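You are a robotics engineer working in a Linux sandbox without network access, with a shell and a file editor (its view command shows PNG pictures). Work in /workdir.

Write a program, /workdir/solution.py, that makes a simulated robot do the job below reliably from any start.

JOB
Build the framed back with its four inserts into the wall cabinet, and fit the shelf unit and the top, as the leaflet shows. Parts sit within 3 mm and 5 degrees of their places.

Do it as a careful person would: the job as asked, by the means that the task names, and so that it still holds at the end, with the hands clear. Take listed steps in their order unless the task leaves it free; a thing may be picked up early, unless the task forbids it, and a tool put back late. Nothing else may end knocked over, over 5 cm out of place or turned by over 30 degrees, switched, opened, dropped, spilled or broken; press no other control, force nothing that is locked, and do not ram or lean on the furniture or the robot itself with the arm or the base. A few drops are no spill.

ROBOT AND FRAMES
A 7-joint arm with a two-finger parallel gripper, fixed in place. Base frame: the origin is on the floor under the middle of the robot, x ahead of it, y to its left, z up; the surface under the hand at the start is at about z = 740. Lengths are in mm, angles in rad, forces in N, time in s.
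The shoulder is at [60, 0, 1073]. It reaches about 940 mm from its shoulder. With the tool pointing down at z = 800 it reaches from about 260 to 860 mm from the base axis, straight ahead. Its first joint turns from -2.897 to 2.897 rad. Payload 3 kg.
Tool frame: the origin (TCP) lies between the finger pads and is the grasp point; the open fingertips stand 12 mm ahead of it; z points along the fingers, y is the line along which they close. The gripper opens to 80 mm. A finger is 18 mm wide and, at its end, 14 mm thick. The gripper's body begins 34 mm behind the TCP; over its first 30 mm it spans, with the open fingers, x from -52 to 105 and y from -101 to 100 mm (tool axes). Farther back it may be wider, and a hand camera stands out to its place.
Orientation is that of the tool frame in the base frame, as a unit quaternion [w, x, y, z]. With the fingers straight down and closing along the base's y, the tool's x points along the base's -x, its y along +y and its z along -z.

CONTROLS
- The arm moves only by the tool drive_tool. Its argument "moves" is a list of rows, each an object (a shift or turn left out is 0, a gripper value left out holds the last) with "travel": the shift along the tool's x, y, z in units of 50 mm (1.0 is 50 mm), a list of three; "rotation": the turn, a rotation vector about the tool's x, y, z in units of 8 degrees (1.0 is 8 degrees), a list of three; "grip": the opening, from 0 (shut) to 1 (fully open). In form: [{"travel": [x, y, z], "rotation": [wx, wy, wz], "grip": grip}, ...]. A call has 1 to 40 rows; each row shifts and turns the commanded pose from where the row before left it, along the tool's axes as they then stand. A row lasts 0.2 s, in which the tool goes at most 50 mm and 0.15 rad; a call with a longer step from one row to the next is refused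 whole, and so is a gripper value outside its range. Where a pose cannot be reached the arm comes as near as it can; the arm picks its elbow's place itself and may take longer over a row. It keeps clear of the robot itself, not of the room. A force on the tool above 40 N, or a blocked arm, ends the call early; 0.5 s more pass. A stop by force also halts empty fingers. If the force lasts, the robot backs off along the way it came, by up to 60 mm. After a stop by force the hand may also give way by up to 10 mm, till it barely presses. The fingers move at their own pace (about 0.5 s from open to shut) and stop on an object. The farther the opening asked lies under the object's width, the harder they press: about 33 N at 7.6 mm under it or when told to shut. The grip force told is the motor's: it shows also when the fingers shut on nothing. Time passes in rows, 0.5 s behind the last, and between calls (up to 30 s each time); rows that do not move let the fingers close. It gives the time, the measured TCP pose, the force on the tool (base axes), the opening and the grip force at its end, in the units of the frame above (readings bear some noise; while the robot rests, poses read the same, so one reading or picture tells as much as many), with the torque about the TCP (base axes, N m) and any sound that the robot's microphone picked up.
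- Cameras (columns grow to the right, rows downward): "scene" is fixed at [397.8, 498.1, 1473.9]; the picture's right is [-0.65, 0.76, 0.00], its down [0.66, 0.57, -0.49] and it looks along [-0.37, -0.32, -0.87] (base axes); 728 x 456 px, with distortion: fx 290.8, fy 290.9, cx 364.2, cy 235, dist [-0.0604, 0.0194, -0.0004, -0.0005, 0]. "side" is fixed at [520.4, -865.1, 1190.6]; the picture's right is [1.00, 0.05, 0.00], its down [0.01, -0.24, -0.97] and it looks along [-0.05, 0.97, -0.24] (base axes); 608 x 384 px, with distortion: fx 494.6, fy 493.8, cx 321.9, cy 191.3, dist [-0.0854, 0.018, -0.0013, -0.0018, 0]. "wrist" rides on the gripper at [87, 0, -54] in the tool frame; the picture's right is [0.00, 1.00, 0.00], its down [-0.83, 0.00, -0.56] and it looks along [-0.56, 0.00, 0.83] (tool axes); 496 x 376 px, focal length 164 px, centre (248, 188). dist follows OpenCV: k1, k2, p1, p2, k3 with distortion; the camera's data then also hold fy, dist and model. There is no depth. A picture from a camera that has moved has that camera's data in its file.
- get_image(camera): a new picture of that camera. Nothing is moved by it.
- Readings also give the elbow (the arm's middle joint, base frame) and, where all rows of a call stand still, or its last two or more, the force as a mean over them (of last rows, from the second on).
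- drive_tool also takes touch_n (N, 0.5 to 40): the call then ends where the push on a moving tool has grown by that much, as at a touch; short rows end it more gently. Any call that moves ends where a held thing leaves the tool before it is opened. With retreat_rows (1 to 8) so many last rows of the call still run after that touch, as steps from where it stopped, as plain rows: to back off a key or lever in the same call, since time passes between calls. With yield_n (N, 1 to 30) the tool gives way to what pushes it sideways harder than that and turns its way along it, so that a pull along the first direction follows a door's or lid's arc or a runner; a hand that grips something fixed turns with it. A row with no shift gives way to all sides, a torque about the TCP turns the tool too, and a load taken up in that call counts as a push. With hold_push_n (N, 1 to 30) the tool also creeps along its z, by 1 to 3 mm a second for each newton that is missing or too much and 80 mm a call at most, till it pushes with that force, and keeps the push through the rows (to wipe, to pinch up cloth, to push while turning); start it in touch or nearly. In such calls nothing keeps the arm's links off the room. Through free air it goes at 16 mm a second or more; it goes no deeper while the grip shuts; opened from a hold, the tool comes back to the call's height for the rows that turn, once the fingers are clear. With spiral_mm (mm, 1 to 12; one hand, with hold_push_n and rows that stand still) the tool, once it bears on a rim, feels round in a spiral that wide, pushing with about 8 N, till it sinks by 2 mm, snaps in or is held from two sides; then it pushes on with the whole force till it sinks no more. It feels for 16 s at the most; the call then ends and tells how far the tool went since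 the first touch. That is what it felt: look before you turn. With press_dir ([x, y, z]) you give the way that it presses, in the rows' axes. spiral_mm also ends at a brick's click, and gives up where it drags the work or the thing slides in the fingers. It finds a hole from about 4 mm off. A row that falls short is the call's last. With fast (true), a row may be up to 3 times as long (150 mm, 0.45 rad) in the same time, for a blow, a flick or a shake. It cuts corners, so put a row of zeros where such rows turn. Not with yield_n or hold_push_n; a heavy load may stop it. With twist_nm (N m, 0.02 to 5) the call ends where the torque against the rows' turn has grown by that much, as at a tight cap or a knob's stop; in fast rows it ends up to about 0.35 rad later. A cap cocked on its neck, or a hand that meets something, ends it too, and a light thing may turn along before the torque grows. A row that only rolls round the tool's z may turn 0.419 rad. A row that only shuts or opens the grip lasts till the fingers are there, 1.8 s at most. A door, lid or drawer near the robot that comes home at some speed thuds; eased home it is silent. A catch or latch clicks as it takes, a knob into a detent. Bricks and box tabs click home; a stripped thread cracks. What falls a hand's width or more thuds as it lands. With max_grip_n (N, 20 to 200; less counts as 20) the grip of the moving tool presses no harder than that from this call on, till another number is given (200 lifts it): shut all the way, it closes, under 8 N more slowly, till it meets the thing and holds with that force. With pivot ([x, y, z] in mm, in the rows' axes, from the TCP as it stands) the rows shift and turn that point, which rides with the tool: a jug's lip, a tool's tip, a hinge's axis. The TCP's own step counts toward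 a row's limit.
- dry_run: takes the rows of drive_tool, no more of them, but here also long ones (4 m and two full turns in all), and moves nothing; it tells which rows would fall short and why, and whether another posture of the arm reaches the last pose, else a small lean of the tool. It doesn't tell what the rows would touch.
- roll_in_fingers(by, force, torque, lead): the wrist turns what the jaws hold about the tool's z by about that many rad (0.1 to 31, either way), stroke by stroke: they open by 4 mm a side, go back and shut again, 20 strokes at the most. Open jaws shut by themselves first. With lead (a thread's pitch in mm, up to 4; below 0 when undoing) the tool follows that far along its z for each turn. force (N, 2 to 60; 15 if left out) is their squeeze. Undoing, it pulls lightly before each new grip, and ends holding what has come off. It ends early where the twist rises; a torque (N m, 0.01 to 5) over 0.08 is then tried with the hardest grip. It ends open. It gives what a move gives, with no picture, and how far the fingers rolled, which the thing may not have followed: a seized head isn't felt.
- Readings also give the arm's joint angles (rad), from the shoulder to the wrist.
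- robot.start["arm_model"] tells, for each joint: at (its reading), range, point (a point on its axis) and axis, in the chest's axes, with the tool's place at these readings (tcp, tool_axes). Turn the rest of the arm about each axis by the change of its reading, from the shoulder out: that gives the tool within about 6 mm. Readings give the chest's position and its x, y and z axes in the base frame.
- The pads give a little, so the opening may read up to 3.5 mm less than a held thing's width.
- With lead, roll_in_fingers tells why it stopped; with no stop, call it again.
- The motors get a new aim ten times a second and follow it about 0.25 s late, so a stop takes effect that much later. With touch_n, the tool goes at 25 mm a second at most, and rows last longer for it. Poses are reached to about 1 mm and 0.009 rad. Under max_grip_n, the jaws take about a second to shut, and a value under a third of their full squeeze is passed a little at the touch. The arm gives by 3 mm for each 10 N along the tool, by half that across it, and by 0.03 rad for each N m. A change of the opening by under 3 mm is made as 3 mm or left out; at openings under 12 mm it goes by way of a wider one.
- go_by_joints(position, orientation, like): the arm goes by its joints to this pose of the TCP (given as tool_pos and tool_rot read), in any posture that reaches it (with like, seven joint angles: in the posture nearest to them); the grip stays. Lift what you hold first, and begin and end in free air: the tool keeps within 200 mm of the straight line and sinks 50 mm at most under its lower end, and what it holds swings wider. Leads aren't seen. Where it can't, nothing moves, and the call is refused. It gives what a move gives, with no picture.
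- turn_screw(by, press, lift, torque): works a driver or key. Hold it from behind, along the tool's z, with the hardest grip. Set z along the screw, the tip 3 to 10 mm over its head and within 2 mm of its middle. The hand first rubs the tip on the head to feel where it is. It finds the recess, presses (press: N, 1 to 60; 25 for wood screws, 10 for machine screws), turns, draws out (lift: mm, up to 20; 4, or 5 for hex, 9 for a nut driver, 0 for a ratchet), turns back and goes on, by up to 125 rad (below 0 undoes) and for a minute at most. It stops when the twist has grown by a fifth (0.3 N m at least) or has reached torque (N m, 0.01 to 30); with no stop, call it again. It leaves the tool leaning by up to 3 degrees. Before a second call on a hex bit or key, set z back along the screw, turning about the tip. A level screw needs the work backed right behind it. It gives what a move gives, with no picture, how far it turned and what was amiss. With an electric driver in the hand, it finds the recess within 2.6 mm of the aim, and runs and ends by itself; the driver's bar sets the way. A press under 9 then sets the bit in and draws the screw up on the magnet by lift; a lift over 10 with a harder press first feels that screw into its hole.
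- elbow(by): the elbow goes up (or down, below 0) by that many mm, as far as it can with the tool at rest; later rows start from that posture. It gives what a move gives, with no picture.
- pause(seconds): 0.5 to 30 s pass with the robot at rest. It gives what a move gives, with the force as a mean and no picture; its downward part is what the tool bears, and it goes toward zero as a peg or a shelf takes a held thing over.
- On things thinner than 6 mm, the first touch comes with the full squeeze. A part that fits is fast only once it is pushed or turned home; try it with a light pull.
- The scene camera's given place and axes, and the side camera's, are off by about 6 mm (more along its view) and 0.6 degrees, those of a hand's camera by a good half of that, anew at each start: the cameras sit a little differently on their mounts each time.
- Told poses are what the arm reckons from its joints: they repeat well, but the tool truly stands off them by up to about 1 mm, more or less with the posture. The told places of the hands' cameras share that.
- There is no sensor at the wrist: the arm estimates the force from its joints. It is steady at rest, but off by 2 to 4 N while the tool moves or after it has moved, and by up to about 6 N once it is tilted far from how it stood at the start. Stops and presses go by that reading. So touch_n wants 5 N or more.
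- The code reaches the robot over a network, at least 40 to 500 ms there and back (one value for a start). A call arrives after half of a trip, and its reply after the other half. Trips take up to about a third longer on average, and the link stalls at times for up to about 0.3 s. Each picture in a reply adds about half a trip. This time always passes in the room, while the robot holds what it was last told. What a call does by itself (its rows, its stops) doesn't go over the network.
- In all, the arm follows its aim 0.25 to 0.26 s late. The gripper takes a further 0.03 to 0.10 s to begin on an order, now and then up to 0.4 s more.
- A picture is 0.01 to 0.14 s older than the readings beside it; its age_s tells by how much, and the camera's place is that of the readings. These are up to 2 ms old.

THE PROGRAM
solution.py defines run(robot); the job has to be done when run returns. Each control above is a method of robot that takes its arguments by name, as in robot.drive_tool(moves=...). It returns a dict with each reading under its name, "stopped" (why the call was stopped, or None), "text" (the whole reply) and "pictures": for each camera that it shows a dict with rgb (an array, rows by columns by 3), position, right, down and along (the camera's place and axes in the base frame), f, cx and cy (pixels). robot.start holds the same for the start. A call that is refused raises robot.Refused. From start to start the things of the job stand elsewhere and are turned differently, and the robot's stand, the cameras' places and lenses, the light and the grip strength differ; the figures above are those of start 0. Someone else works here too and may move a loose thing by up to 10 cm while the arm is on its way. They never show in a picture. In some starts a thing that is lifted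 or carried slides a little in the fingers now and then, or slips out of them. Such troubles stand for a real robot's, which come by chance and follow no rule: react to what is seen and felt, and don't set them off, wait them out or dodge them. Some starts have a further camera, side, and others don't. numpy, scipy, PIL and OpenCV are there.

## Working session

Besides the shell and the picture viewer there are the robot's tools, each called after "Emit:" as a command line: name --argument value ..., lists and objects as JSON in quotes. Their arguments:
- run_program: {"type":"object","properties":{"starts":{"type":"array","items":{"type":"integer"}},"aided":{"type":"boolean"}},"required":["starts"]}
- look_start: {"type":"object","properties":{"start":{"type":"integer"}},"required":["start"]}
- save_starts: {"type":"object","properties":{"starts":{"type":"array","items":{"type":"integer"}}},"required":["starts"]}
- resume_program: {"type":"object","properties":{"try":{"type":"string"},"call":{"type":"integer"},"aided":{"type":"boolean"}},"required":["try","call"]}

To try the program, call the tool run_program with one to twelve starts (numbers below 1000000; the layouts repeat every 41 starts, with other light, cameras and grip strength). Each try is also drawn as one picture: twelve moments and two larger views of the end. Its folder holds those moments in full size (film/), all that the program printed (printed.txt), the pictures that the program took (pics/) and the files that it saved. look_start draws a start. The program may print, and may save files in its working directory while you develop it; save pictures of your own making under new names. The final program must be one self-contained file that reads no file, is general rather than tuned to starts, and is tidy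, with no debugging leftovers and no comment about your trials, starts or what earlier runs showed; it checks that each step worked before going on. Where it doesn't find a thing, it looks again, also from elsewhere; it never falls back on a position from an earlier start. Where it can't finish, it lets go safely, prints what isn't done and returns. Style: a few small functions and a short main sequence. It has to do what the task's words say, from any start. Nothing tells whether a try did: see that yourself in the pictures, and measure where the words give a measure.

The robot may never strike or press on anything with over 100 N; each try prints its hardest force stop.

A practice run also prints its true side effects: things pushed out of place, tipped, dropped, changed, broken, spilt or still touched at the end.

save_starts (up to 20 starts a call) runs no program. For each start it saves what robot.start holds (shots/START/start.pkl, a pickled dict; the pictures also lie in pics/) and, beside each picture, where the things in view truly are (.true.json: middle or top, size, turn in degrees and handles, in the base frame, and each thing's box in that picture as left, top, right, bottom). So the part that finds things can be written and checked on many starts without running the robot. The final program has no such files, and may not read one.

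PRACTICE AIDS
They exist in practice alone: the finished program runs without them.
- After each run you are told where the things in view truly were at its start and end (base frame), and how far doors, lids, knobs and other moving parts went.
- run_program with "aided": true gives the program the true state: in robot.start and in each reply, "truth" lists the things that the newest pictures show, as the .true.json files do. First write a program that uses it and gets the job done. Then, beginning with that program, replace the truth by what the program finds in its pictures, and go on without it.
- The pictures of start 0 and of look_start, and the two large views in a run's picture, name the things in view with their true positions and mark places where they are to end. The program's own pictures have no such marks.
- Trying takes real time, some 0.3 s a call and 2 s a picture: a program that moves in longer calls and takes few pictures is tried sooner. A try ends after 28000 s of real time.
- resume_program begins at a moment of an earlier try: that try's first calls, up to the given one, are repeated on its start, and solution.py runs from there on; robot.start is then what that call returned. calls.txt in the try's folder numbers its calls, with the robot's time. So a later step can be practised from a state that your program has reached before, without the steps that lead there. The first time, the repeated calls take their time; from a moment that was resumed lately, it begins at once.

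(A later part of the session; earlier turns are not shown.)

```bash
cd /workdir && cat src/g_placing.py src/h_main.py
```

```text
# ---------------------------------------------------------------- fitting in

BACK = -46                          # the middle plane of the framed back, in the carcass's frame
FRAME = [(BOTTOM_RAIL, [pose(0, BACK, 7)]),
         (STILE, [pose(-132, BACK, 26, rz=180), pose(132, BACK, 26)])]
FILLING = [(MUNTIN, [pose(0, BACK, 26)]),
           (INSERT, [pose(-65.5, BACK, 31), pose(65.5, BACK, 31)]),
           (MID_RAIL, [pose(0, BACK, 95)]),
           (SHELF, [pose(67, 6.2, 10)]),
           (MUNTIN, [pose(0, BACK, 112)]),
           (INSERT, [pose(-65.5, BACK, 117), pose(65.5, BACK, 117)]),
           (TOP_RAIL, [pose(0, BACK, 181)]),
           (TOP, [pose(0, 0, 205)])]
STAYED, PUSHED = (0.6, 0.6, 0.4, 0.01, 0.01, 0.15), (3, 3, 0.6, 0.01, 0.01, 1)      # how far off the carcass may be
NUDGES = ((0, 0), (0, -0.9), (0, 0.7), (1, -0.3)), ((0, 0), (-1, 0.4), (0, -1.5), (2.5, -0.3), (-2.5, 0))


def refit(thing, view, scene, tight, loose, frame=None, margin=0.04):
    """Fit a thing that has probably stayed put; the loose fit counts only where it is better by a margin."""
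    moved, others = Thing(thing.shape, thing.pose), without(thing, scene)
    before = thing.pose  # dev
    score, moved_score = fit(thing, [view], others, tight, frame), fit(moved, [view], others, loose, frame)
    F = pose(*thing.middle) if frame is None else frame  # dev
    print("   fit %s %.2f" % (thing.name, score), offset(F, thing.pose @ inv(before) @ F), "%.2f" % moved_score, offset(F, moved.pose @ inv(before) @ F))
    if moved_score > score + margin:
        thing.pose = moved.pose
    return max(score, moved_score)


def edge_on(load):
    """Whether a load is held by its faces, so that the camera lies in its plane."""
    return abs(load.place[1, 1]) > 0.9


def sagged(load, view, scene):
    """The pose of a load that may have slid or pivoted far in the fingers, if the view shows it clearly."""
    pads, best = view.tool @ pose(z=5), (0.7, load.pose)
    for z, turn in itertools.product((2, -5, -12), range(-42, 43, 7)):
        twin = Thing(load.shape, raised(pads, z) @ pose(ry=turn) @ inv(pads) @ load.pose)
        score = [fit(twin, [view], scene, (0.5, 0.5, 3 * share, 2 * share, 3 * share, 0.5), pads) for share in (1, 0.4)][-1]
        if score > best[0] and in_sight(twin, [view], scene):
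            best = score, twin.pose
    print("   sagged %.2f" % best[0], offset(pads, best[1] @ inv(load.pose) @ pads))
    return best[1]


def track_load(load, view, scene):
    """Bring the load's place in the hand up to date."""
    pads, near, score = load.pose @ pose(*inv(load.place)[:3, 3]), gap(load, scene[0]) < 5, 1
    if load.shape in FLAT and edge_on(load):
        before = load.place  # dev
        fit(load, [view], scene, (0.01, 0.5, 0.01, 0.3, 0.01, 0.3), pads)
        print("   held", offset(before, load.place))
    elif load.shape in RAILS and edge_on(load):
        margin = 0.12 if near else 0.04         # the grooves' edges look like the rail's own
        score = refit(load, view, scene, (0.01, 0.5, 0.2, 0.3, 0.1, 0.3), (0.01, 0.5, 5, 0.3, 2.5, 0.3), pads, margin)
    else:
        score = refit(load, view, scene, (0.7, 0.7, 0.7, 0.7, 0.7, 0.3), (1.5, 1.5, 5, 3, 3, 0.5), pose(*pads[:3, 3]))
    if score < 0.6 and not near:
        load.pose = sagged(load, view, scene)


def observe(arm, seat, scene, *earlier, slide=0, pivot=0, proof=0.12):
    """Take a picture and update the load and what its seat is in; a flat load may have slid or pivoted by so much."""
    view, base, screens = arm.look(), seat.carrier, scene + [arm.load]
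    if pivot and arm.load.shape in FLAT and edge_on(arm.load):
        track_load(arm.load, view, scene)
        arm.load.place = slipped(arm.load, [*earlier, view], scene, slide, pivot, proof)
    track_load(arm.load, view, scene)
    view.as_expected = True
    if base and not in_cabinet(seat):
        fit(base, [view], screens, STAYED, carried=riders(base, scene))
    elif base and seat.shape is not TOP and in_sight(base, [view], screens):
        view.as_expected = refit(base, view, screens, STAYED, PUSHED) > 0.35
    return view


def glimpsed(carcass, view, scene):
    """Whether a view past the held top shows the carcass by the parts in it. It is too poor to tell a slight shift."""
    known = carcass.pose
    there = fit(carcass, [view], scene, (1.2, 1.2, 0.6, 0.01, 0.01, 0.3), carried=riders(carcass, scene)) > 0.42
    print("   glimpse", there, offset(known, carcass.pose))
    if not there or norm(offset(known, carcass.pose)[:2]) < 2.5:
        carcass.pose = known
    return there


def origin(seat):
    """The frame at a seat that has the axes of what the seat is in."""
    return (seat.carrier.pose if seat.carrier else np.eye(4)) @ pose(*seat.place[:3, 3])


def misplaced(part, seat):
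    """How far a part is off a seat."""
    return offset(origin(seat), part.pose @ inv(seat.pose) @ origin(seat))


def at(z, x=0, y=0, rx=0, ry=0, rz=0):
    """A point on the way in, as an offset from the seat."""
    return np.array([x, y, z, rx, ry, rz], float)


def gate(height, to, x=0, y=0):
    """A leg past a narrow place at a height, with two halts before it for the arm to settle."""
    return [at(z, x, y) for z in (height + 7, height + 4, to)]


def legs(seat):
    """The way into a seat, as lists of points; the first leg only leads to the start."""
    shape, out, stiles = seat.shape, np.sign(seat.place[0, 3]), 181 - seat.place[2, 3]
    if not in_cabinet(seat):
        return [[at(26)], gate(11, -3)]
    if shape in (BOTTOM_RAIL, TOP_RAIL):    # in from behind, one end first
        return [[at(15, -2, -22, rz=3)], [at(15, -2, -10, rz=3), at(15, 1.5, -10, rz=3), at(15, 1.5, -4), at(15, 0.5, 0.5)],
                [at(14), at(2 + 4 * (shape is TOP_RAIL))], [at(-3)]]
    if shape is STILE:                      # into the groove, then along it to the mortise
        return [[at(26, -3 * out)], gate(11, 7, -3 * out), [at(7, out), at(-3, out / 2)]]
    if shape is MID_RAIL:
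        return [[at(106, -2.5, -4.7, -30, 3)], [at(55)], gate(11, -3)]
    if shape is INSERT and stiles > 100:    # into the stile's groove, then outward past the muntin's tenon
        return [[at(167, -2 * out)], gate(150, 145, -2 * out), [at(90, out)] + gate(75, 70, out), [at(59, out)], gate(6, -3)]
    if shape is INSERT:
        return [[at(92, out / 2)], gate(75, 70, out / 2), [at(59, out / 2)], gate(6, -3)]
    if shape is SHELF:
        return [[at(24, -4)], gate(4, -3)]
    return [[at(26)], gate(11 if shape is MUNTIN else 8, -3)]


def waypoint(seat, point):
    """A part's pose at a point of its way in. The back can tip backward, so its parts keep a little to the front."""
    return origin(seat) @ pose(*point + at(0, y=0.15 * (seat.place[1, 3] == BACK))) @ inv(origin(seat)) @ seat.pose


def height_left(load, seat):
    """How far the highest point of the load's lower side is above its seat."""
    corners = list(itertools.product(*np.c_[load.shape.low, load.shape.high]))
    now, seated = (apply(inv(origin(seat)) @ thing.pose, corners)[:, 2] for thing in (load, seat))
    return (now - seated)[seated < seated.min() + 1].max()


def jiggle(arm, seat):
    """Work the load to and fro under a light push."""
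    shifts = [(0, 0), (0, -1.4), (1.8, -0.5), (0, 1), (-1.8, -0.5), (0, -1.4), (0, 0.8), (0, 0)]
    arm.slide(*[pose(*origin(seat)[:3, :3] @ (x, y, -2)) @ arm.aim for x, y in shifts], step=1.5)


def follow(arm, leg, nudge, seat):
    """Take the load along a leg of its way in, up to where it meets something; returns how far it falls short."""
    for point in leg:
        for attempt in range(2):
            stopped = steer(arm, waypoint(seat, point + nudge), touch_n=8)
            height = misplaced(arm.load, seat)[2]
            print("   at", point + nudge, misplaced(arm.load, seat), "STOP" if stopped else "")
            if not stopped or height < point[2] + 2:
                break
            if height < 1.3 or height > 13 or attempt:
                return height - leg[-1][2]
            jiggle(arm, seat)
    return height - leg[-1][2]


def get_through(arm, leg, nudges, seat, scene):
    """Follow a leg to its end; where the load is held up, back off and try a little to the side."""
    goal = leg[-1][2]
    narrow = goal > 0 and seat.shape in FLAT
    for nudge in nudges:
        short = follow(arm, leg, at(0, *nudge), seat)
        shaken = seat.shape is INSERT and (narrow and short > 0.7 or not in_cabinet(seat))
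        observe(arm, seat, scene, slide=0.5, pivot=7 * shaken, proof=0.07)
        left = max(height_left(arm.load, seat), goal + 1)
        print("   end", misplaced(arm.load, seat), "left %.1f" % height_left(arm.load, seat))
        if left < max(0, goal) + 2.3 and not (narrow and short > 1.05):
            return True
        print("   RETRY")
        inward = -misplaced(arm.load, seat)[0] * np.sign(seat.place[0, 3])
        if seat.shape is STILE and goal < 0 and inward > 3.5:       # its upper end has pushed the wall away
            print("! leaning", inward)
            arm.load.place = arm.load.place @ pose(ry=np.degrees(inward / 150))
        arm.slide(raised(arm.aim, 8))
        ahead = [point for point in leg if point[2] < left]
        leg = gate(left, 0, *ahead[0][:2])[:2] + ahead
    return False


def thread(arm, seat, scene):
    """Work the middle rail between the stiles: one end first, and leaning so that its tenons' corners find the grooves."""
    for y in (0, -1.2, 0.8, -2.4):
        for z, x, tilt in ((106, -2.5, 3), (90.3, -2.5, 3), (90.3, 1.3, 3), (84.3, 1.3, 0), (75, 0.3, 0)):
            steer(arm, waypoint(seat, at(z, x, y - 4.7, -30, tilt)), touch_n=6)
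        landed = misplaced(arm.load, seat)[2]
        for point in (at(-0.3, 0, -3.2, -30), at(-1.5, 0, -2, -30), at(-6.5, 0, 0.6), at(-8.5, 0, 0.2)):
            steer(arm, waypoint(seat, point + at(landed, 0, y)), touch_n=12)
        observe(arm, seat, scene)
        print("   thread %.1f" % landed, misplaced(arm.load, seat), "left %.1f" % height_left(arm.load, seat))
        if height_left(arm.load, seat) < 76.5:
            return True
        print("   RETRY")
        arm.slide(raised(arm.aim, 25), step=8)
    return False


def approach(arm, seat, start, scene, shaken):
    """Bring the load to the start of its way in, measuring it and the carcass as it comes down.

    A load that has been held up has probably pivoted in the fingers. The top would hide the carcass, so it comes down before it.
    """
    height = max(40, 240 - seat.place[2, 3] - start[2]) if in_cabinet(seat) else 25
    for _ in range(3):
        grasp = inv(arm.load.place)
        joints = descent(seat.pose @ grasp, height + 20, arm, scene, waypoint(seat, start) @ grasp)
        aside = solve(pose(*130 * scene[0].pose[:3, 1]) @ link_poses(joints)[-1], joints)
        peeking = seat.shape is TOP and in_cabinet(seat) and aside is not None
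        travel(arm, aside if peeking else joints, scene)
        view = arm.look()
        arm.slide(raised(arm.aim, -20))
        view = observe(arm, seat, scene, view, slide=26, pivot=30 if shaken else 12, proof=-1 if shaken else 0.12)
        if glimpsed(scene[0], view, scene + [arm.load]) if peeking else view.as_expected:
            arm.lag[:] = 0
            arm.slide(*[waypoint(seat, start + at(z)) @ inv(arm.load.place) for z in (height, 12)], step=25, touch_n=10)
            view = arm.look() if seat.shape in FLAT else view
            arm.slide(raised(arm.aim, -12), touch_n=10)
            return observe(arm, seat, scene, view, slide=14, pivot=5)
        find_again(arm, scene[0], scene)
    raise Trouble("the carcass is not seen from above")


def insert(arm, seat, scene, shaken=False):
    """Take the load into its seat, or else draw it out, measure it anew and try once more; returns whether it is in."""
    (start,), *way = legs(seat)
    for again, nudges in enumerate(NUDGES):
        if again:
            print("! withdraw")
            arm.slide(raised(arm.aim, max(0, BENCH + (250 if in_cabinet(seat) else 60) - arm.load.pose[2, 3])), step=15)
        approach(arm, seat, start, scene, shaken or again)
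        threaded = seat.shape is not MID_RAIL or not in_cabinet(seat) or thread(arm, seat, scene)
        if threaded and all(get_through(arm, leg, nudges, seat, scene) for leg in way):
            return True
    return False


def redness(part, view, scene):
    """How red most of a flat part's face is, as far as a view shows it."""
    x, z = np.meshgrid(*[np.linspace(-0.6, 0.6, 8)] * 2)
    y = np.full_like(x, 1.1 * np.sign(apply(inv(part.pose), view.camera[:3, 3])[1]))
    grid = apply(part.pose, part.shape.middle + np.dstack([x, y, z]) * (part.shape.high - part.shape.middle))
    level, weight = view.brightness(grid, red=True)
    seen = (weight.ravel() > 0) & view.unhidden(grid.reshape(-1, 3), scene)
    return np.percentile(level.ravel()[seen], 20) if seen.any() else np.nan


def inspect(arm, part, scene):
    """Look at the cabinet from before or behind, from up to four places; returns whether a part is seen in its seat."""
    carcass, choices = scene[0], []
    for heading, pitch in itertools.product((-90, -60, -120, 90, 60, 120)[:3 if part.shape is SHELF else 6], (-30, -10)):
        tool = carcass.pose @ pose(part.place[0, 3] / 2, BACK, 270, rz=heading) @ pose(x=-90, ry=pitch) @ DOWN
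        cost, joints = reach(tool, 0, arm.opening, scene)
        if joints is not None:
            choices.append((cost + (pitch + 30) / 5 + abs(abs(heading) - 90) / 15 + abs(joints - arm.joints).max(), joints))
    for _, joints in sorted(choices, key=lambda choice: choice[0])[:4]:
        with contextlib.suppress(Unreachable):
            travel(arm, joints, scene)
            view, known = arm.look(), carcass.pose
            fit(carcass, [view], scene, (3, 3, 1, 0.01, 0.01, 0.7))
            twin = Thing(part.shape, part.pose)
            score = fit(twin, [view], without(part, scene), (0.6, 0.6, 0.6, 0.3, 0.3, 0.2))
            print("   seen %.2f" % score, misplaced(twin, part), offset(known, carcass.pose))
            there = score > 0.33
            if part.shape is INSERT:
                there = redness(part, view, scene) > redness(first(STILE, scene), view, scene) + 0.15
            miss, carcass.pose = norm(twin.middle - part.middle), known
            if there and miss < 3:
                return True
    return False


def put_back(arm, scene):
    """Come down with the load to where it was taken from, or near there, and let go."""
    arm.slide(raised(arm.aim, max(0, BENCH + 250 - arm.load.pose[2, 3])), step=15)
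    home = arm.home
    for seat in itertools.chain([home], () if home.carrier else spots(home, LIES[lie(home.pose)], scene)):
        if reach(seat.pose @ inv(arm.load.place), 90, arm.opening, scene)[1] is not None:
            if not insert(arm, seat, scene, shaken=True):
                arm.slide(raised(arm.aim, -20), step=5, touch_n=8)
            return release(arm, seat, scene)
    raise Trouble(f"there is no place to put the {arm.load.name} down")


def remeasure(arm, tool, scene):
    """Measure the carcass with an empty hand, from above a pose of the tool."""
    travel(arm, descent(tool, BENCH + 290 - tool[2, 3], arm, scene), scene)
    refit(scene[0], arm.look(), scene, STAYED, PUSHED)


def recover(arm, scene):
    """Find the part that has slipped out of the fingers: at its old place or under the hand."""
    part, arm.load = arm.load, None
    print("! dropped", part.name, "at", part.middle, "home", arm.home.middle)
    if norm((part.middle - arm.home.middle)[:2]) < 60:
        part.place, part.carrier = arm.home.place, arm.home.carrier
    else:
        part.place, part.carrier = raised(part.pose, BENCH - part.middle[2]), None       # sunk, as a mere guess
    scene.append(part)
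    arm.slide(raised(arm.pose, 60))
    find_again(arm, part, scene)


def deliver(arm, seat, scene):
    """Leave the load in a seat and return True, or else put it back."""
    with contextlib.suppress(Unreachable):
        if insert(arm, seat, scene):
            release(arm, seat, scene)
            return True
    print("! put back")
    tool = arm.aim
    put_back(arm, scene)
    if in_cabinet(seat):
        remeasure(arm, tool, scene)
    return False


def install(arm, shape, seats, scene):
    """Put a part of a shape into one of the seats. A fallen one is stood up first; one that does not go in is taken anew."""
    for _ in range(7):
        try:
            seat = fetch(arm, shape, seats, scene)
            part = arm.load
            if deliver(arm, seat, scene) and in_cabinet(seat):
                if inspect(arm, part, scene):
                    return
                raise Trouble(f"the {part.name} is not seen in its place")
            print("! stood up", part.name, lie(part.pose))
        except Dropped:
            recover(arm, scene)
    raise Trouble(f"the {NAMES[shape]} does not go in")


# ---------------------------------------------------------------- the job

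def open_seats(shape, places, scene):
    return vacant([Thing(shape, place, scene[0]) for place in places], scene)


def make_room(arm, steps, scene):
    """Shift in good time the parts that the hand could not get at later."""
    later = list(scene)
    for seat in [seat for shape, places in steps for seat in open_seats(shape, places, scene)]:
        for _ in range(3):
            part, hold = choose_part(seat.shape, [seat], later)
            plan = not hold and not part.carrier and choose_shift(part, [seat], scene, later)
            try:
                if not plan or shift(arm, plan, scene):
                    break
            except Dropped:
                recover(arm, scene)
        later = without(part, later) + [seat]


def build(arm, steps, scene):
    for shape, places in steps:
        while seats := open_seats(shape, places, scene):
            install(arm, shape, seats, scene)


def give_up(arm, scene, trouble):
    """Put down what the hand holds, lift the hand clear and tell what is left to do."""
    with contextlib.suppress(Trouble, arm.robot.Refused):
        if arm.load:
            put_back(arm, scene)
    with contextlib.suppress(Trouble, arm.robot.Refused):
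        if arm.load:
            arm.slide(raised(arm.aim, BENCH - arm.load.middle[2]), step=5, touch_n=6)
            release(arm, Thing(arm.load.shape, arm.load.pose), scene)
        arm.slide(raised(arm.pose, 60), step=15)
    left = [NAMES[shape] for shape, places in FRAME + FILLING for _ in (open_seats(shape, places, scene) if scene else places)]
    print(f"Not done, as {trouble}. Still to fit: {', '.join(left) or 'nothing'}.")


def run(robot):
    arm, scene = Arm(robot), []
    try:
        survey(arm, scene)
        build(arm, FRAME, scene)
        make_room(arm, FILLING, scene)
        build(arm, FILLING, scene)
    except (Trouble, robot.Refused) as trouble:
        give_up(arm, scene, trouble)
```

```bash
cd /workdir && cat src/e_planning.py src/c_arm.py
```

```text
# ---------------------------------------------------------------- planning

# Where the fingers may take a part: the thickness between them, the grip's frame, shifts along it and up from it.
GRIPS = {BOTTOM_RAIL: (12, pose(z=22), (0, 25, 50, 75, 100, 120, 136), (0, 3)),
         MID_RAIL: (12, pose(z=18), (0, 25, 50, 75, 95, 110), (0, 7)),
         TOP_RAIL: (12, pose(z=18), (0, 25, 50, 75, 100, 120, 136), (0, 7)),
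         STILE: (12, pose(x=-5, z=143), (0, 7), (0, 6, 13)),
         MUNTIN: (12, pose(z=54), (0,), (0, 6)),
         INSERT: (4, pose(z=46), (0, 15, 30, 45), (0, 12)),
         SHELF: (10, pose(x=-67, z=88, rz=90), (0, 18, 32), (0, 4)),
         TOP: (12, pose(y=-46, z=28), (0, 25, 50, 75, 100), (0, 4))}
Hold = collections.namedtuple("Hold", "cost grasp width lean opening joints seat")


def ajar(width):
    """The opening at which the fingers just clear a part."""
    return max(width + 5, 13)


def standing_grasps(shape):
    width, frame, shifts, rises = GRIPS[shape]
    for x, z, turn, tilt in itertools.product({*shifts, *np.negative(shifts)}, rises, (0, 180), (0, -12, 12, -24, 24, -36, -48)):
        cost = (x / (25 if shape is TOP else 35)) ** 2 + z / 4 + abs(tilt) / 12
        yield cost, frame @ pose(x, 0, z, rz=turn) @ DOWN @ pose(ry=tilt), width


def lying_grasps(shape, turn):
    """From above, or slanting so that the hand can give the part a quarter turn; the fingertips just clear the ground."""
    body = Shape(shape.hull[0]) if shape is SHELF else shape
    for heading in range(0, 360, 90):
        frame = inv(resting(body, pose(rz=heading) @ turn))
        length, width, height = abs((body.high - body.low) @ frame[:3, :3])
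        shifts = {0} | {side * (length / 2 - end) for side in (1, -1) for end in (8, 22, 45, 65) if end < length / 2}
        for x, tilt in itertools.product(shifts if width < 72 else (), (0, 20, 42, -48)):
            fingertip = 12 * np.cos(np.radians(tilt)) + 9 * np.sin(np.radians(abs(tilt)))
            z = max(height - 18, fingertip + height / 5)
            yield abs(x) / 40 + abs(tilt) / 20 - 5, frame @ pose(x, 0, z) @ DOWN @ pose(ry=tilt), width


@functools.cache
def grasps(shape, way):
    """Costs, tool poses in its frame and widths for taking a part that lies in one of the ways; the best first."""
    found = lying_grasps(shape, LIES[way]) if way else standing_grasps(shape)
    return sorted(((cost, grasp, width) for cost, grasp, width in found
                   if gap(Thing(hand(round(ajar(width))), grasp), Thing(shape, np.eye(4))) > 2), key=lambda f: f[0])


def reach(tool, height, opening, scene, limit=99, start=None):
    """Cost and posture for coming straight down from a height to a pose, or to the start of a short way there.

    There is no posture where the cost is over the limit; lack of room costs 100.
    """
    def tightness(room):
        return max(0, 12 - room) / 3 + max(0, 3 - room) * 3 + 100 * (room <= 0)

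    base, near = tightness(hand_room(tool, opening, scene)), [tool] if start is None else [tool, start]
    best, tools = (limit - base, None), near + [raised(near[-1], height * share) for share in (0.5, 1)]
    for extra, joints in enumerate(postures(tool) if best[0] > 0 else ()):
        way = [joints]
        while len(way) < len(tools) and way[-1] is not None:
            way.append(solve(tools[len(way)], way[-1]))
        if way[-1] is not None:
            margin = np.minimum(way - JOINT_LOW, JOINT_HIGH - way).min()
            room = min(arm_room(q, scene) for q in way[:len(near)])
            best = min(best, (extra + tightness(room - 3) + max(0, 0.2 - margin) * 20, way[-1]), key=lambda b: b[0])
        if best[0] <= extra + 1:
            break
    return (np.inf, None) if best[1] is None else (base + best[0], best[1])


def descent(tool, height, arm, scene, start=None):
    """The best posture for coming down to a pose, however tight it is."""
    if (joints := reach(tool, height, arm.opening, scene, np.inf, start)[1]) is None:
        raise Unreachable("the place is out of reach")
    return joints


def take(part, grasp, width, scene, limit):
    """The best way to close on a part with a grasp, or None; on a loose one, the hand may be offset or lean sideways."""
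    loose, best = not part.carrier and width < 40, None
    for y, roll in ((0, 0), (1.5, 0), (-1.5, 0), (0, 9), (0, -9), (0, 18), (0, -18))[:7 if loose else 1]:
        lean, opening, extra = pose(y=y, rx=roll), ajar(width) + abs(roll) / 2.2, abs(y) + abs(roll) / 1.5
        if extra < limit:
            cost, joints = reach(part.pose @ grasp @ lean, 90, opening, scene, limit - extra)
            if joints is not None:
                best, limit = Hold(cost + extra, grasp, width, lean, opening, joints, None), cost + extra
    return best


def on_bench(part, scene):
    """Whether at least the middle half of a part is over the bench."""
    points = apply(inv(first(FURNITURE, scene).pose) @ part.pose, (part.shape.points + part.shape.middle) / 2)
    return ((BENCH_TOP.low - 20 < points) & (points < BENCH_TOP.high + 10))[:, :2].all()


def ground(part):
    """The frame on the bench under a part."""
    return pose(*part.middle[:2], BENCH, rz=direction((part.pose @ inv(LIES[lie(part.pose)]))[:, 0]))


def spots(part, turn, scene):
    """Free places on the bench for a part that is turned so, the nearest first."""
    here = ground(part)
    room = 12 if lie(part.pose) else min(8, *(gap(part, thing) - 1 for thing in scene))
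    steps = (0, 35, -35, 70, -70, 110, -110, 160, -160, 220, -220, 300, -300)
    for x, y, yaw in sorted(itertools.product(steps, steps, (0, 25, -25, 60, -60, 90)), key=lambda m: norm(np.multiply(m, (1, 1, 2)))):
        spot = Thing(part.shape, here @ pose(x, y, rz=yaw) @ resting(part.shape, turn))
        if on_bench(spot, scene) and all(gap(spot, thing, 13) > room for thing in scene):
            yield spot


def vacant(seats, scene):
    return [seat for seat in seats if all(norm(t.middle - seat.middle) > 35 for t in riders(seat.carrier, scene))]


def stands(part, scene):
    """Seats in a rack or on the bench in which a quarter turn stands a fallen part upright, or at least on end."""
    shape, way = part.shape, lie(part.pose)
    on_end = way == 1 or (way > 3 and shape not in POSTS)
    turns = LIES[2:4] if on_end else LIES[:1 + (shape in REVERSIBLE)]
    if shape in FLAT or (shape is MID_RAIL and on_end):
        rack = first(POST_RACK if shape in POSTS else INSERT_RACK, scene)
        sockets = [Thing(kind, place, rack) for kind, place in CONTENTS[rack.shape] if kind in (shape, INSERT)]
        return [Thing(shape, raised(socket.place, 6 * (shape is MID_RAIL)) @ resting(shape, turn), rack)
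                for socket in vacant(sockets, scene) for turn in turns]
    return [spot for turn in turns for spot in itertools.islice(spots(part, turn, scene), 0, 40, 5)]


def choose_hold(part, seats, scene, limit):
    """The hold that best suits both where a part is and one of its seats, or None; a fallen part's seats are its stands."""
    best, turns = None, (0, 180)[:1 + (part.shape in SYMMETRIC)]
    drop = 3 * (part.shape is STILE and limit > 15)         # at a pinch, a stile falls the last bit by itself
    seats = [Thing(seat.shape, seat.place @ pose(rz=turn), seat.carrier)
             for seat in (stands(part, scene) if lie(part.pose) else seats) for turn in turns]
    for cost, grasp, width in grasps(part.shape, lie(part.pose)):
        goals = [(seat, goal) for seat in seats if (goal := raised(seat.pose @ grasp, drop))[2, 2] < -0.6]
        hold = cost < limit and goals and take(part, grasp, width, scene, limit - cost)
        for seat, goal in goals if hold else ():
            blind = seat.carrier and ((seat.place @ grasp)[0, 0] * seat.place[0, 3] > 20 or goal[2, 0] > 0.6)
            total = cost + hold.cost + 8 * bool(blind) + 6 * bool(hold.lean[1, 2])
            height = 225 - seat.place[2, 3] if seat.carrier is scene[0] else 70
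            if total < limit and (total := total + reach(goal, height, ajar(width), scene, limit - total)[0]) < limit:
                best, limit = hold._replace(cost=total, seat=seat), total
    return best


def free_way(tools, joints, opening, scene):
    """Whether arm and hand have room as the tool goes on from a posture through some poses."""
    for tool in tools:
        joints = solve(tool, joints)
        if joints is None or arm_room(joints, scene) < 5 or hand_room(tool, opening, scene) < 1:
            return False
    return True


def passable(part, hold, spot, height, scene):
    """Whether a held part can go to a spot and be let go there: straight at a height over the bench, or else by the joints."""
    start, goal = part.pose @ hold.grasp @ hold.lean, spot.pose @ hold.grasp
    if height is None:
        return reach(goal, 90, hold.opening, scene, 15)[1] is not None
    room = min(5, *(gap(part, thing) - 1 for thing in scene))
    tools = between(raised(start, height), raised(goal, height), 15, 6) + [goal, raised(goal, 80)]
    return free_way(tools, hold.joints, hold.opening, scene) and all(
        gap(Thing(part.shape, tool @ inv(hold.grasp)), thing, 6) >= room for tool in tools for thing in scene)


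def choose_shift(part, seats, scene, later):
    """How to shift a part, or one beside it, such that it can be taken to its seat in a later scene; or None."""
    later = without(part, later)
    for thing in [part] + [t for t in later if t.shape in GRIPS and not t.carrier and gap(part, t) < 25]:
        way, others = lie(thing.pose), without(thing, scene)
        holds = holds_on(thing, others)
        for spot in spots(thing, LIES[way], others) if holds else ():
            moved, rest = (spot, later) if thing is part else (part, without(thing, later) + [spot])
            for height, hold in itertools.product((0.5, 50, 130, None), holds[:12]) if choose_hold(moved, seats, rest, 12) else ():
                balanced = thing.shape is not TOP or abs(hold.grasp[0, 3]) < 60
                if (height == 0.5 or balanced) and passable(thing, hold, spot, height, others):
                    return thing, hold, spot, height
    return None


def holds_on(part, scene):
    """All the ways to close on a part where it is, the best first."""
    holds = [hold._replace(cost=hold.cost + cost / 4) for cost, grasp, width in grasps(part.shape, lie(part.pose))
             if (hold := take(part, grasp, width, scene, 28))]
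    return sorted(holds, key=lambda hold: hold.cost)


def freedom(part, scene):
    """How well the hand can get at a part, and how safe it is from the bench's edge."""
    holds = (take(part, grasp, width, scene, 16) for _, grasp, width in grasps(part.shape, lie(part.pose)))
    hardship = next((hold.cost for hold in holds if hold), 80)
    middle = apply(inv(first(FURNITURE, scene).pose), part.middle)
    brink = min(50, *(middle - BENCH_TOP.low)[:2], *(BENCH_TOP.high - middle)[:2])
    return min(gap(part, thing, 30) for thing in scene) + brink - max(700, norm((part.middle - SHOULDER)[:2])) / 8 - hardship


def strokes(part, scene):
    """The shifts over the bench for which a part has room, with how free each leaves it; the best first."""
    found, rooms = [], [min(gap(part, thing), 2) - 2.5 for thing in scene]
    settled = ground(part) @ resting(part.shape, LIES[lie(part.pose) or 4 * (part.shape in FLAT)])
    for angle in direction(part.pose[:, part.shape.long]) + np.arange(0, 360, 15):
        for far in range(12, 301, 12):
            stroke = far * pose(rz=angle)[:3, 0]
            moved = Thing(part.shape, pose(*stroke) @ part.pose)
            if not on_bench(moved, scene) or any(gap(moved, thing, 2) < room for thing, room in zip(scene, rooms)):
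                break
            if far in (36, 72, 120, 180, 240, 300):
                found.append((freedom(Thing(part.shape, pose(*stroke) @ settled), scene) - far / 8, stroke))
    return sorted(found, key=lambda f: -f[0])


def touches(part, stroke):
    """Costs and tool poses for the shut fingers to come down on a part, or just behind it, before a stroke; the best first."""
    frame = pose(*part.middle[:2], rz=direction(stroke))
    points, found = apply(inv(frame) @ part.pose, part.shape.points), []
    lengthwise = (inv(frame) @ part.pose)[:3, part.shape.long] * part.shape.radius
    firm = part.shape not in FLAT and abs(part.pose[2, :3]).max() > 0.99        # the fingers would skid off a slope and jam
    pressable = firm and norm(stroke) < 130
    leans = [(0, 0), *itertools.product((18, 34, 48), range(0, 360, 45))]
    for (lean, azimuth), heading in itertools.product(leans, range(0, 360, 90)):
        turn = pose(rz=direction(lengthwise) + azimuth) @ pose(ry=lean) @ pose(rz=heading - azimuth) @ DOWN
        tips = apply(turn, fingers(0).points)
        lowest = tips[tips[:, 2] < tips[:, 2].min() + 1].mean(0)
        for y in (0, 9, -9, 20, -20):
            if len(band := points[abs(points[:, 1] - y) < 12]):
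                rear = band[band[:, 0] < band[:, 0].min() + 8]
                z = max(BENCH + 1.3, rear[:, 2].min() * 0.7 + rear[:, 2].max() * 0.3) - tips[:, 2].min()
                x = rear[:, 0].min() - 5 - tips[tips[:, 2] + z < band[:, 2].max() + 5, 0].max()
                found.append((lean / 5 + abs(y) / 3, frame @ pose(x, y - lowest[1], z) @ turn, False))
        for share in (0, 0.35, -0.35, 0.7, -0.7, 0.92, -0.92) if pressable else ():
            x, y, _ = share * lengthwise
            top = points[norm(points[:, :2] - (x, y), axis=1) < 38, 2].max()
            found.append((20 + lean / 5 + 20 * abs(share), frame @ pose(*(x, y, top) - lowest) @ turn, True))
    return sorted(found, key=lambda f: f[0])


def choose_stroke(part, scene, tried):
    """A new way for the shut fingers to push or draw a part into the open: posture, start, stroke and whether they press on it."""
    best, plan = freedom(part, scene) - 60, None
    for gain, stroke in strokes(part, scene)[:30]:
        for cost, start, pressing in touches(part, stroke):
            if gain - cost <= best:
                break
            if any(norm((start - old)[:3, 3]) < 10 and norm(stroke - way) < 40 for _, old, way, _ in tried):
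                continue
            joints = reach(start, 60, 0, scene if pressing else scene + [part], 16)[1]
            if joints is not None and free_way(between(start, pose(*stroke) @ start, 15, 6), joints, 0, scene):
                best, plan = gain - cost, (joints, start, stroke, pressing)
    return plan


def choose_part(shape, seats, scene):
    """The loose part of a shape to go next, and its hold if it has a good one.

    One that has fallen against the carcass has to go first; else a fallen one is preferred, and then the farthest.
    """
    parts = [thing for thing in scene if thing.shape is shape and not in_cabinet(thing)]
    parts.sort(key=lambda part: (bool(part.carrier and not lie(part.pose)), -norm(part.middle - SHOULDER)))
    parts = [part for part in parts if gap(part, scene[0]) < 10] or parts
    for limit, part in itertools.product((15, 28) if shape in FLAT else (15,), parts):
        if hold := choose_hold(part, seats, without(part, scene), limit):
            return part, hold
    return parts[0], None


def overhead(joints, height):
    """The posture with the tool turned about the same way, but at a height and well within reach."""
    tool = link_poses(joints)[-1]
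    radius = np.clip(norm((tool[:3, 3] - SHOULDER)[:2]), 380, 540)
    tool[:3, 3] = viewpoint(bearing(tool[:3, 3]), radius, height)[:3, 3]
    return next((q for turn in (0, 25, -25, 50, -50) if (q := solve(tool @ pose(rz=turn), joints)) is not None), joints)


def room_along(arm, postures, scene):
    """How near arm, hand and load come to anything while they swing through some postures."""
    steps = [q for a, b in zip(postures, postures[1:]) for q in np.linspace(a, b, int(abs(b - a).max() / 0.06) + 1)]
    return min(min(arm_room(q, scene), hand_room(link_poses(q)[-1], arm.opening, scene, arm.load)) for q in steps)


def in_the_open(arm, joints, height, scene):
    """The posture raised straight up till it has room all round and is at least so high, as far as the arm reaches."""
    while link_poses(joints)[-1][2, 3] < BENCH + height or room_along(arm, [joints] * 2, scene) < 30:
        if (higher := solve(raised(link_poses(joints)[-1], 20), joints)) is None:
            break
        joints = higher
    return joints


def choose_route(arm, goal, scene):
    """The postures to swing through on the way to a goal: the lowest route that has ample room, else the one with the most."""
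    room, route = 5, None
    for low, high in ((0, 0), (180, 0), (240, 0), (300, 0), (360, 0), (420, 0), (0, 460), (300, 460), (480, 560)):
        start, end = (in_the_open(arm, joints, low, scene) for joints in (arm.joints, goal))
        for stops in ([], [end], [start], [start, end])[:4 if high else 1]:
            way = [start, *(overhead(stop, high) for stop in stops), end]
            if (here := room_along(arm, way, scene)) > 26:
                return way
            room, route = max((room, route), (here, way), key=lambda option: option[0])
    return route


def travel(arm, goal, scene):
    """Go to a posture: straight up out of a narrow place, by the joints through free air, and straight down."""
    if not (route := choose_route(arm, goal, scene)):
        arm.slide(raised(arm.aim, max(0, BENCH + 320 - arm.aim[2, 3])), step=20, touch_n=15)
        route = choose_route(arm, goal, scene)
    print("   travel", route and round(room_along(arm, route, scene)), route and len(route), route and [round((link_poses(a)[-1] - link_poses(b)[-1])[2, 3]) for a, b in ((route[0], arm.joints), (route[-1], goal))])
    if not route or (route[0] is not arm.joints and arm.slide(link_poses(route[0])[-1], step=20)):
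        raise Unreachable("the arm finds no free way")
    for start, end in zip(route, route[1:]):    # in short swings, as the robot may take a way of its own on a long one
        for joints in np.linspace(start, end, 2 + int(abs(end - start).max() / 0.8))[1:]:
            arm.swing(joints)
    if route[-1] is not goal and arm.slide(link_poses(goal)[-1], step=20, touch_n=15):
        raise Unreachable("the hand meets something on its way down")


# ---------------------------------------------------------------- arm

DOWN = pose(ry=180)                 # fingers down, camera looking along +x
SHOULDER = np.array([60.0, 0.0, 1073.0])
LINKS = [pose(rx=twist) @ pose(x=a, z=d) for a, d, twist in
         ((0, 0, 0), (0, 0, -90), (0, 316, 90), (82.5, 0, 90), (-82.5, 384, -90), (0, 0, 90), (88, 0, 90))]
FLANGE = pose(z=207, rz=135)
JOINT_SIGN = np.array([1, 1, 1, -1, 1, -1, 1])
JOINT_ZERO = np.array([0, 0, 0, 0, 0, np.pi, np.pi / 4])
JOINT_LOW = np.array([-2.85, -1.71, -2.85, 0.6, -2.85, -0.56, -3.63])
JOINT_HIGH = np.array([2.78, 1.71, 2.85, 3.02, 2.85, 3.11, 2.06])
ARM_BALLS = {3: [(0, 0, 0, 75), (-82, 95, 0, 62)],
             4: [(0, 0, -260, 62), (0, 0, -220, 62), (0, 50, -180, 52), (0, 75, -140, 42), (0, 85, -100, 42),
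                 (0, 85, -55, 45), (0, 70, 0, 62), (0, -4, 0, 58)],
             5: [(45, 0, 0, 55), (88, 35, 0, 48), (88, -15, 0, 48)],
             6: [(0, 0, 70, 46), (0, 0, 95, 46), (35, 35, 82, 35), (52, 52, 85, 28)]}


def link_poses(joints):
    """The frames of the seven links and, last, of the tool."""
    frames, T = [], pose(*SHOULDER)
    for link, angle in zip(LINKS, joints * JOINT_SIGN + JOINT_ZERO):
        c, s = np.cos(angle), np.sin(angle)
        T = T @ link @ np.array([[c, -s, 0, 0], [s, c, 0, 0], [0, 0, 1, 0], [0, 0, 0, 1]])
        frames.append(T)
    return np.array(frames + [T @ FLANGE])


def solve(tool, joints):
    """The joint angles nearest to the given ones that put the tool there, or None; the elbow must not go far back."""
    for _ in range(25):
        frames = link_poses(joints)
        at = frames[-1]
        error = np.r_[(tool - at)[:3, 3] / 300, cv2.Rodrigues(tool[:3, :3] @ at[:3, :3].T)[0].ravel()]
        if abs(error).max() < 2e-4:
            return joints if frames[3, 0, 3] > -45 else None
        axes = frames[:7, :3, 2] * JOINT_SIGN[:, None]
        J = np.c_[np.cross(axes, at[:3, 3] - frames[:7, :3, 3]) / 300, axes].T
        step = J.T @ np.linalg.solve(J @ J.T + 1e-4 * np.eye(6), error)
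        joints = np.clip(joints + step * min(1, 0.5 / abs(step).max()), JOINT_LOW, JOINT_HIGH)
    return None


def bearing(point):
    return direction(point[:2] - SHOULDER[:2])


def postures(tool, swivels=(0, 0.6, -0.6, 1.2, -1.2)):
    """Joint angles for a tool pose: with the elbow up, then with it more and more to the side."""
    wrist = apply(tool, (0, 0, -207))
    span, shoulder = norm(wrist - SHOULDER), apply(inv(tool), SHOULDER)
    for swivel in swivels if np.hypot(shoulder[2] + 207, norm(shoulder[:2]) - 88) < 717 else ():
        lean = (span - 480) / 350
        seed = np.array([np.radians(bearing(wrist)) - swivel * (0.8 - 0.4 * lean), lean + 0.2 * abs(swivel), swivel,
                         2.4 - 1.4 * lean, 0, 1, 0])
        seed[6] = (np.radians(offset(link_poses(seed)[-1], tool)[5]) + 3.93) % (2 * np.pi) - 3.93
        joints = solve(tool, np.clip(seed, JOINT_LOW, JOINT_HIGH))
        if joints is not None:
            yield joints


def between(start, end, step, turn):
    """Poses along the straight way from start to end, at most step and turn apart."""
    way = offset(start, end)
    count = int(max(norm(way[:3]) / step, norm(way[3:]) / turn)) + 1
    return [start @ pose(*way * k / count) for k in range(1, count + 1)]


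def gap(a, b, limit=40):
    """Distance between two things, as far as it is under the limit."""
    least = limit
    for one, other in ((a, b), (b, a)):
        points = apply(inv(other.pose) @ one.pose, one.shape.points)
        near = ((points > other.shape.bounds[0] - least) & (points < other.shape.bounds[1] + least)).all(1)
        least = distance(points[near], other.shape.boxes).min(initial=least)
    return least


def hand_room(tool, opening, scene, load=None):
    """How near the hand and its load come to the bench or a thing."""
    moving = [Thing(hand(round(opening)), tool)] + ([Thing(load.shape, tool @ load.place)] if load else [])
    least = min(40, *(apply(m.pose, m.shape.points)[:, 2].min() - BENCH for m in moving))
    for mover, thing in itertools.product(moving, scene):
        if least > -5 and norm(mover.middle - thing.middle) < mover.shape.radius + thing.shape.radius + least:
            least = gap(mover, thing, least)
    return least


def arm_room(joints, scene):
    """How near the arm's links come to the bench or a thing."""
    frames = link_poses(joints)
    centres = np.concatenate([apply(frames[k], np.array(balls)[:, :3]) for k, balls in ARM_BALLS.items()])
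    radii = np.concatenate(list(ARM_BALLS.values()))[:, 3]
    distances = [centres[:, 2] - BENCH] + [distance(apply(inv(t.pose), centres), t.shape.hull) for t in scene]
    return (distances - radii).min()


class Arm:
    """The robot's controls in terms of poses: pose is where the tool is, aim where it was told to be."""

    def __init__(self, robot):
        self.robot, self.mount, self.lag = robot, MOUNT.copy(), np.zeros(3)
        self.load = self.home = None
        self.read(robot.start)
        self.aim = self.pose

    def read(self, reply):
        self.joints, self.opening = np.array(reply["joint angles"]), reply["gripper_width"]
        self.pose = pose(*reply["tool_pos"])
        self.pose[:3, :3] = Rotation.from_quat(reply["tool_rot"], scalar_first=True).as_matrix()
        if self.load and self.opening < 1.5:
            self.aim = self.pose
            raise Dropped(f"the {self.load.name} slipped out of the fingers")
        return reply["stopped"]

    def look(self):
        self.read(self.robot.pause(seconds=0.5))
        picture = self.robot.get_image(camera="wrist")["pictures"]["wrist"]
        view = View(picture, self.pose[:3, 3], self.opening, self.mount)
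        self.pose = view.tool
        return view

    def grip(self, opening):
        """Set the fingers, and again if a stop has halted them."""
        for _ in range(3):
            if not self.read(self.robot.drive_tool(moves=[{"grip": opening / 80}])):
                return
            self.aim = self.pose
        raise Trouble("the fingers are blocked")

    def slide(self, *targets, step=40, **options):
        """Go straight from target to target; returns why the arm stopped early, if it did."""
        way = [self.aim]
        for target in targets:
            way += between(way[-1], target, step, min(6, 2 * step))
        rows = [{"travel": list(d[:3] / 50), "rotation": list(d[3:] / 8)} for d in map(offset, way, way[1:])]
        for k in range(0, len(rows), 40):
            if stopped := self.read(self.robot.drive_tool(moves=rows[k:k + 40], **options)):
                self.aim, self.lag = self.pose, np.zeros(3)
                return stopped
        self.aim = way[-1]
        return None

    def swing(self, joints):
        """Go to a posture by the joints, in shorter swings if the robot refuses a long one."""
        tool = link_poses(joints)[-1]
        turn = Rotation.from_matrix(tool[:3, :3]).as_quat(scalar_first=True)
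        try:
            stopped = self.read(self.robot.go_by_joints(position=list(tool[:3, 3]), orientation=list(turn), like=list(joints)))
        except self.robot.Refused as refusal:
            if abs(joints - self.joints).max() < 0.8:
                raise Unreachable(f"the arm cannot go there: {refusal}") from None
            self.swing((self.joints + joints) / 2)
            return self.swing(joints)
        self.aim = self.pose if stopped else tool
        if stopped:
            raise Trouble(f"the arm was stopped: {stopped}")
```

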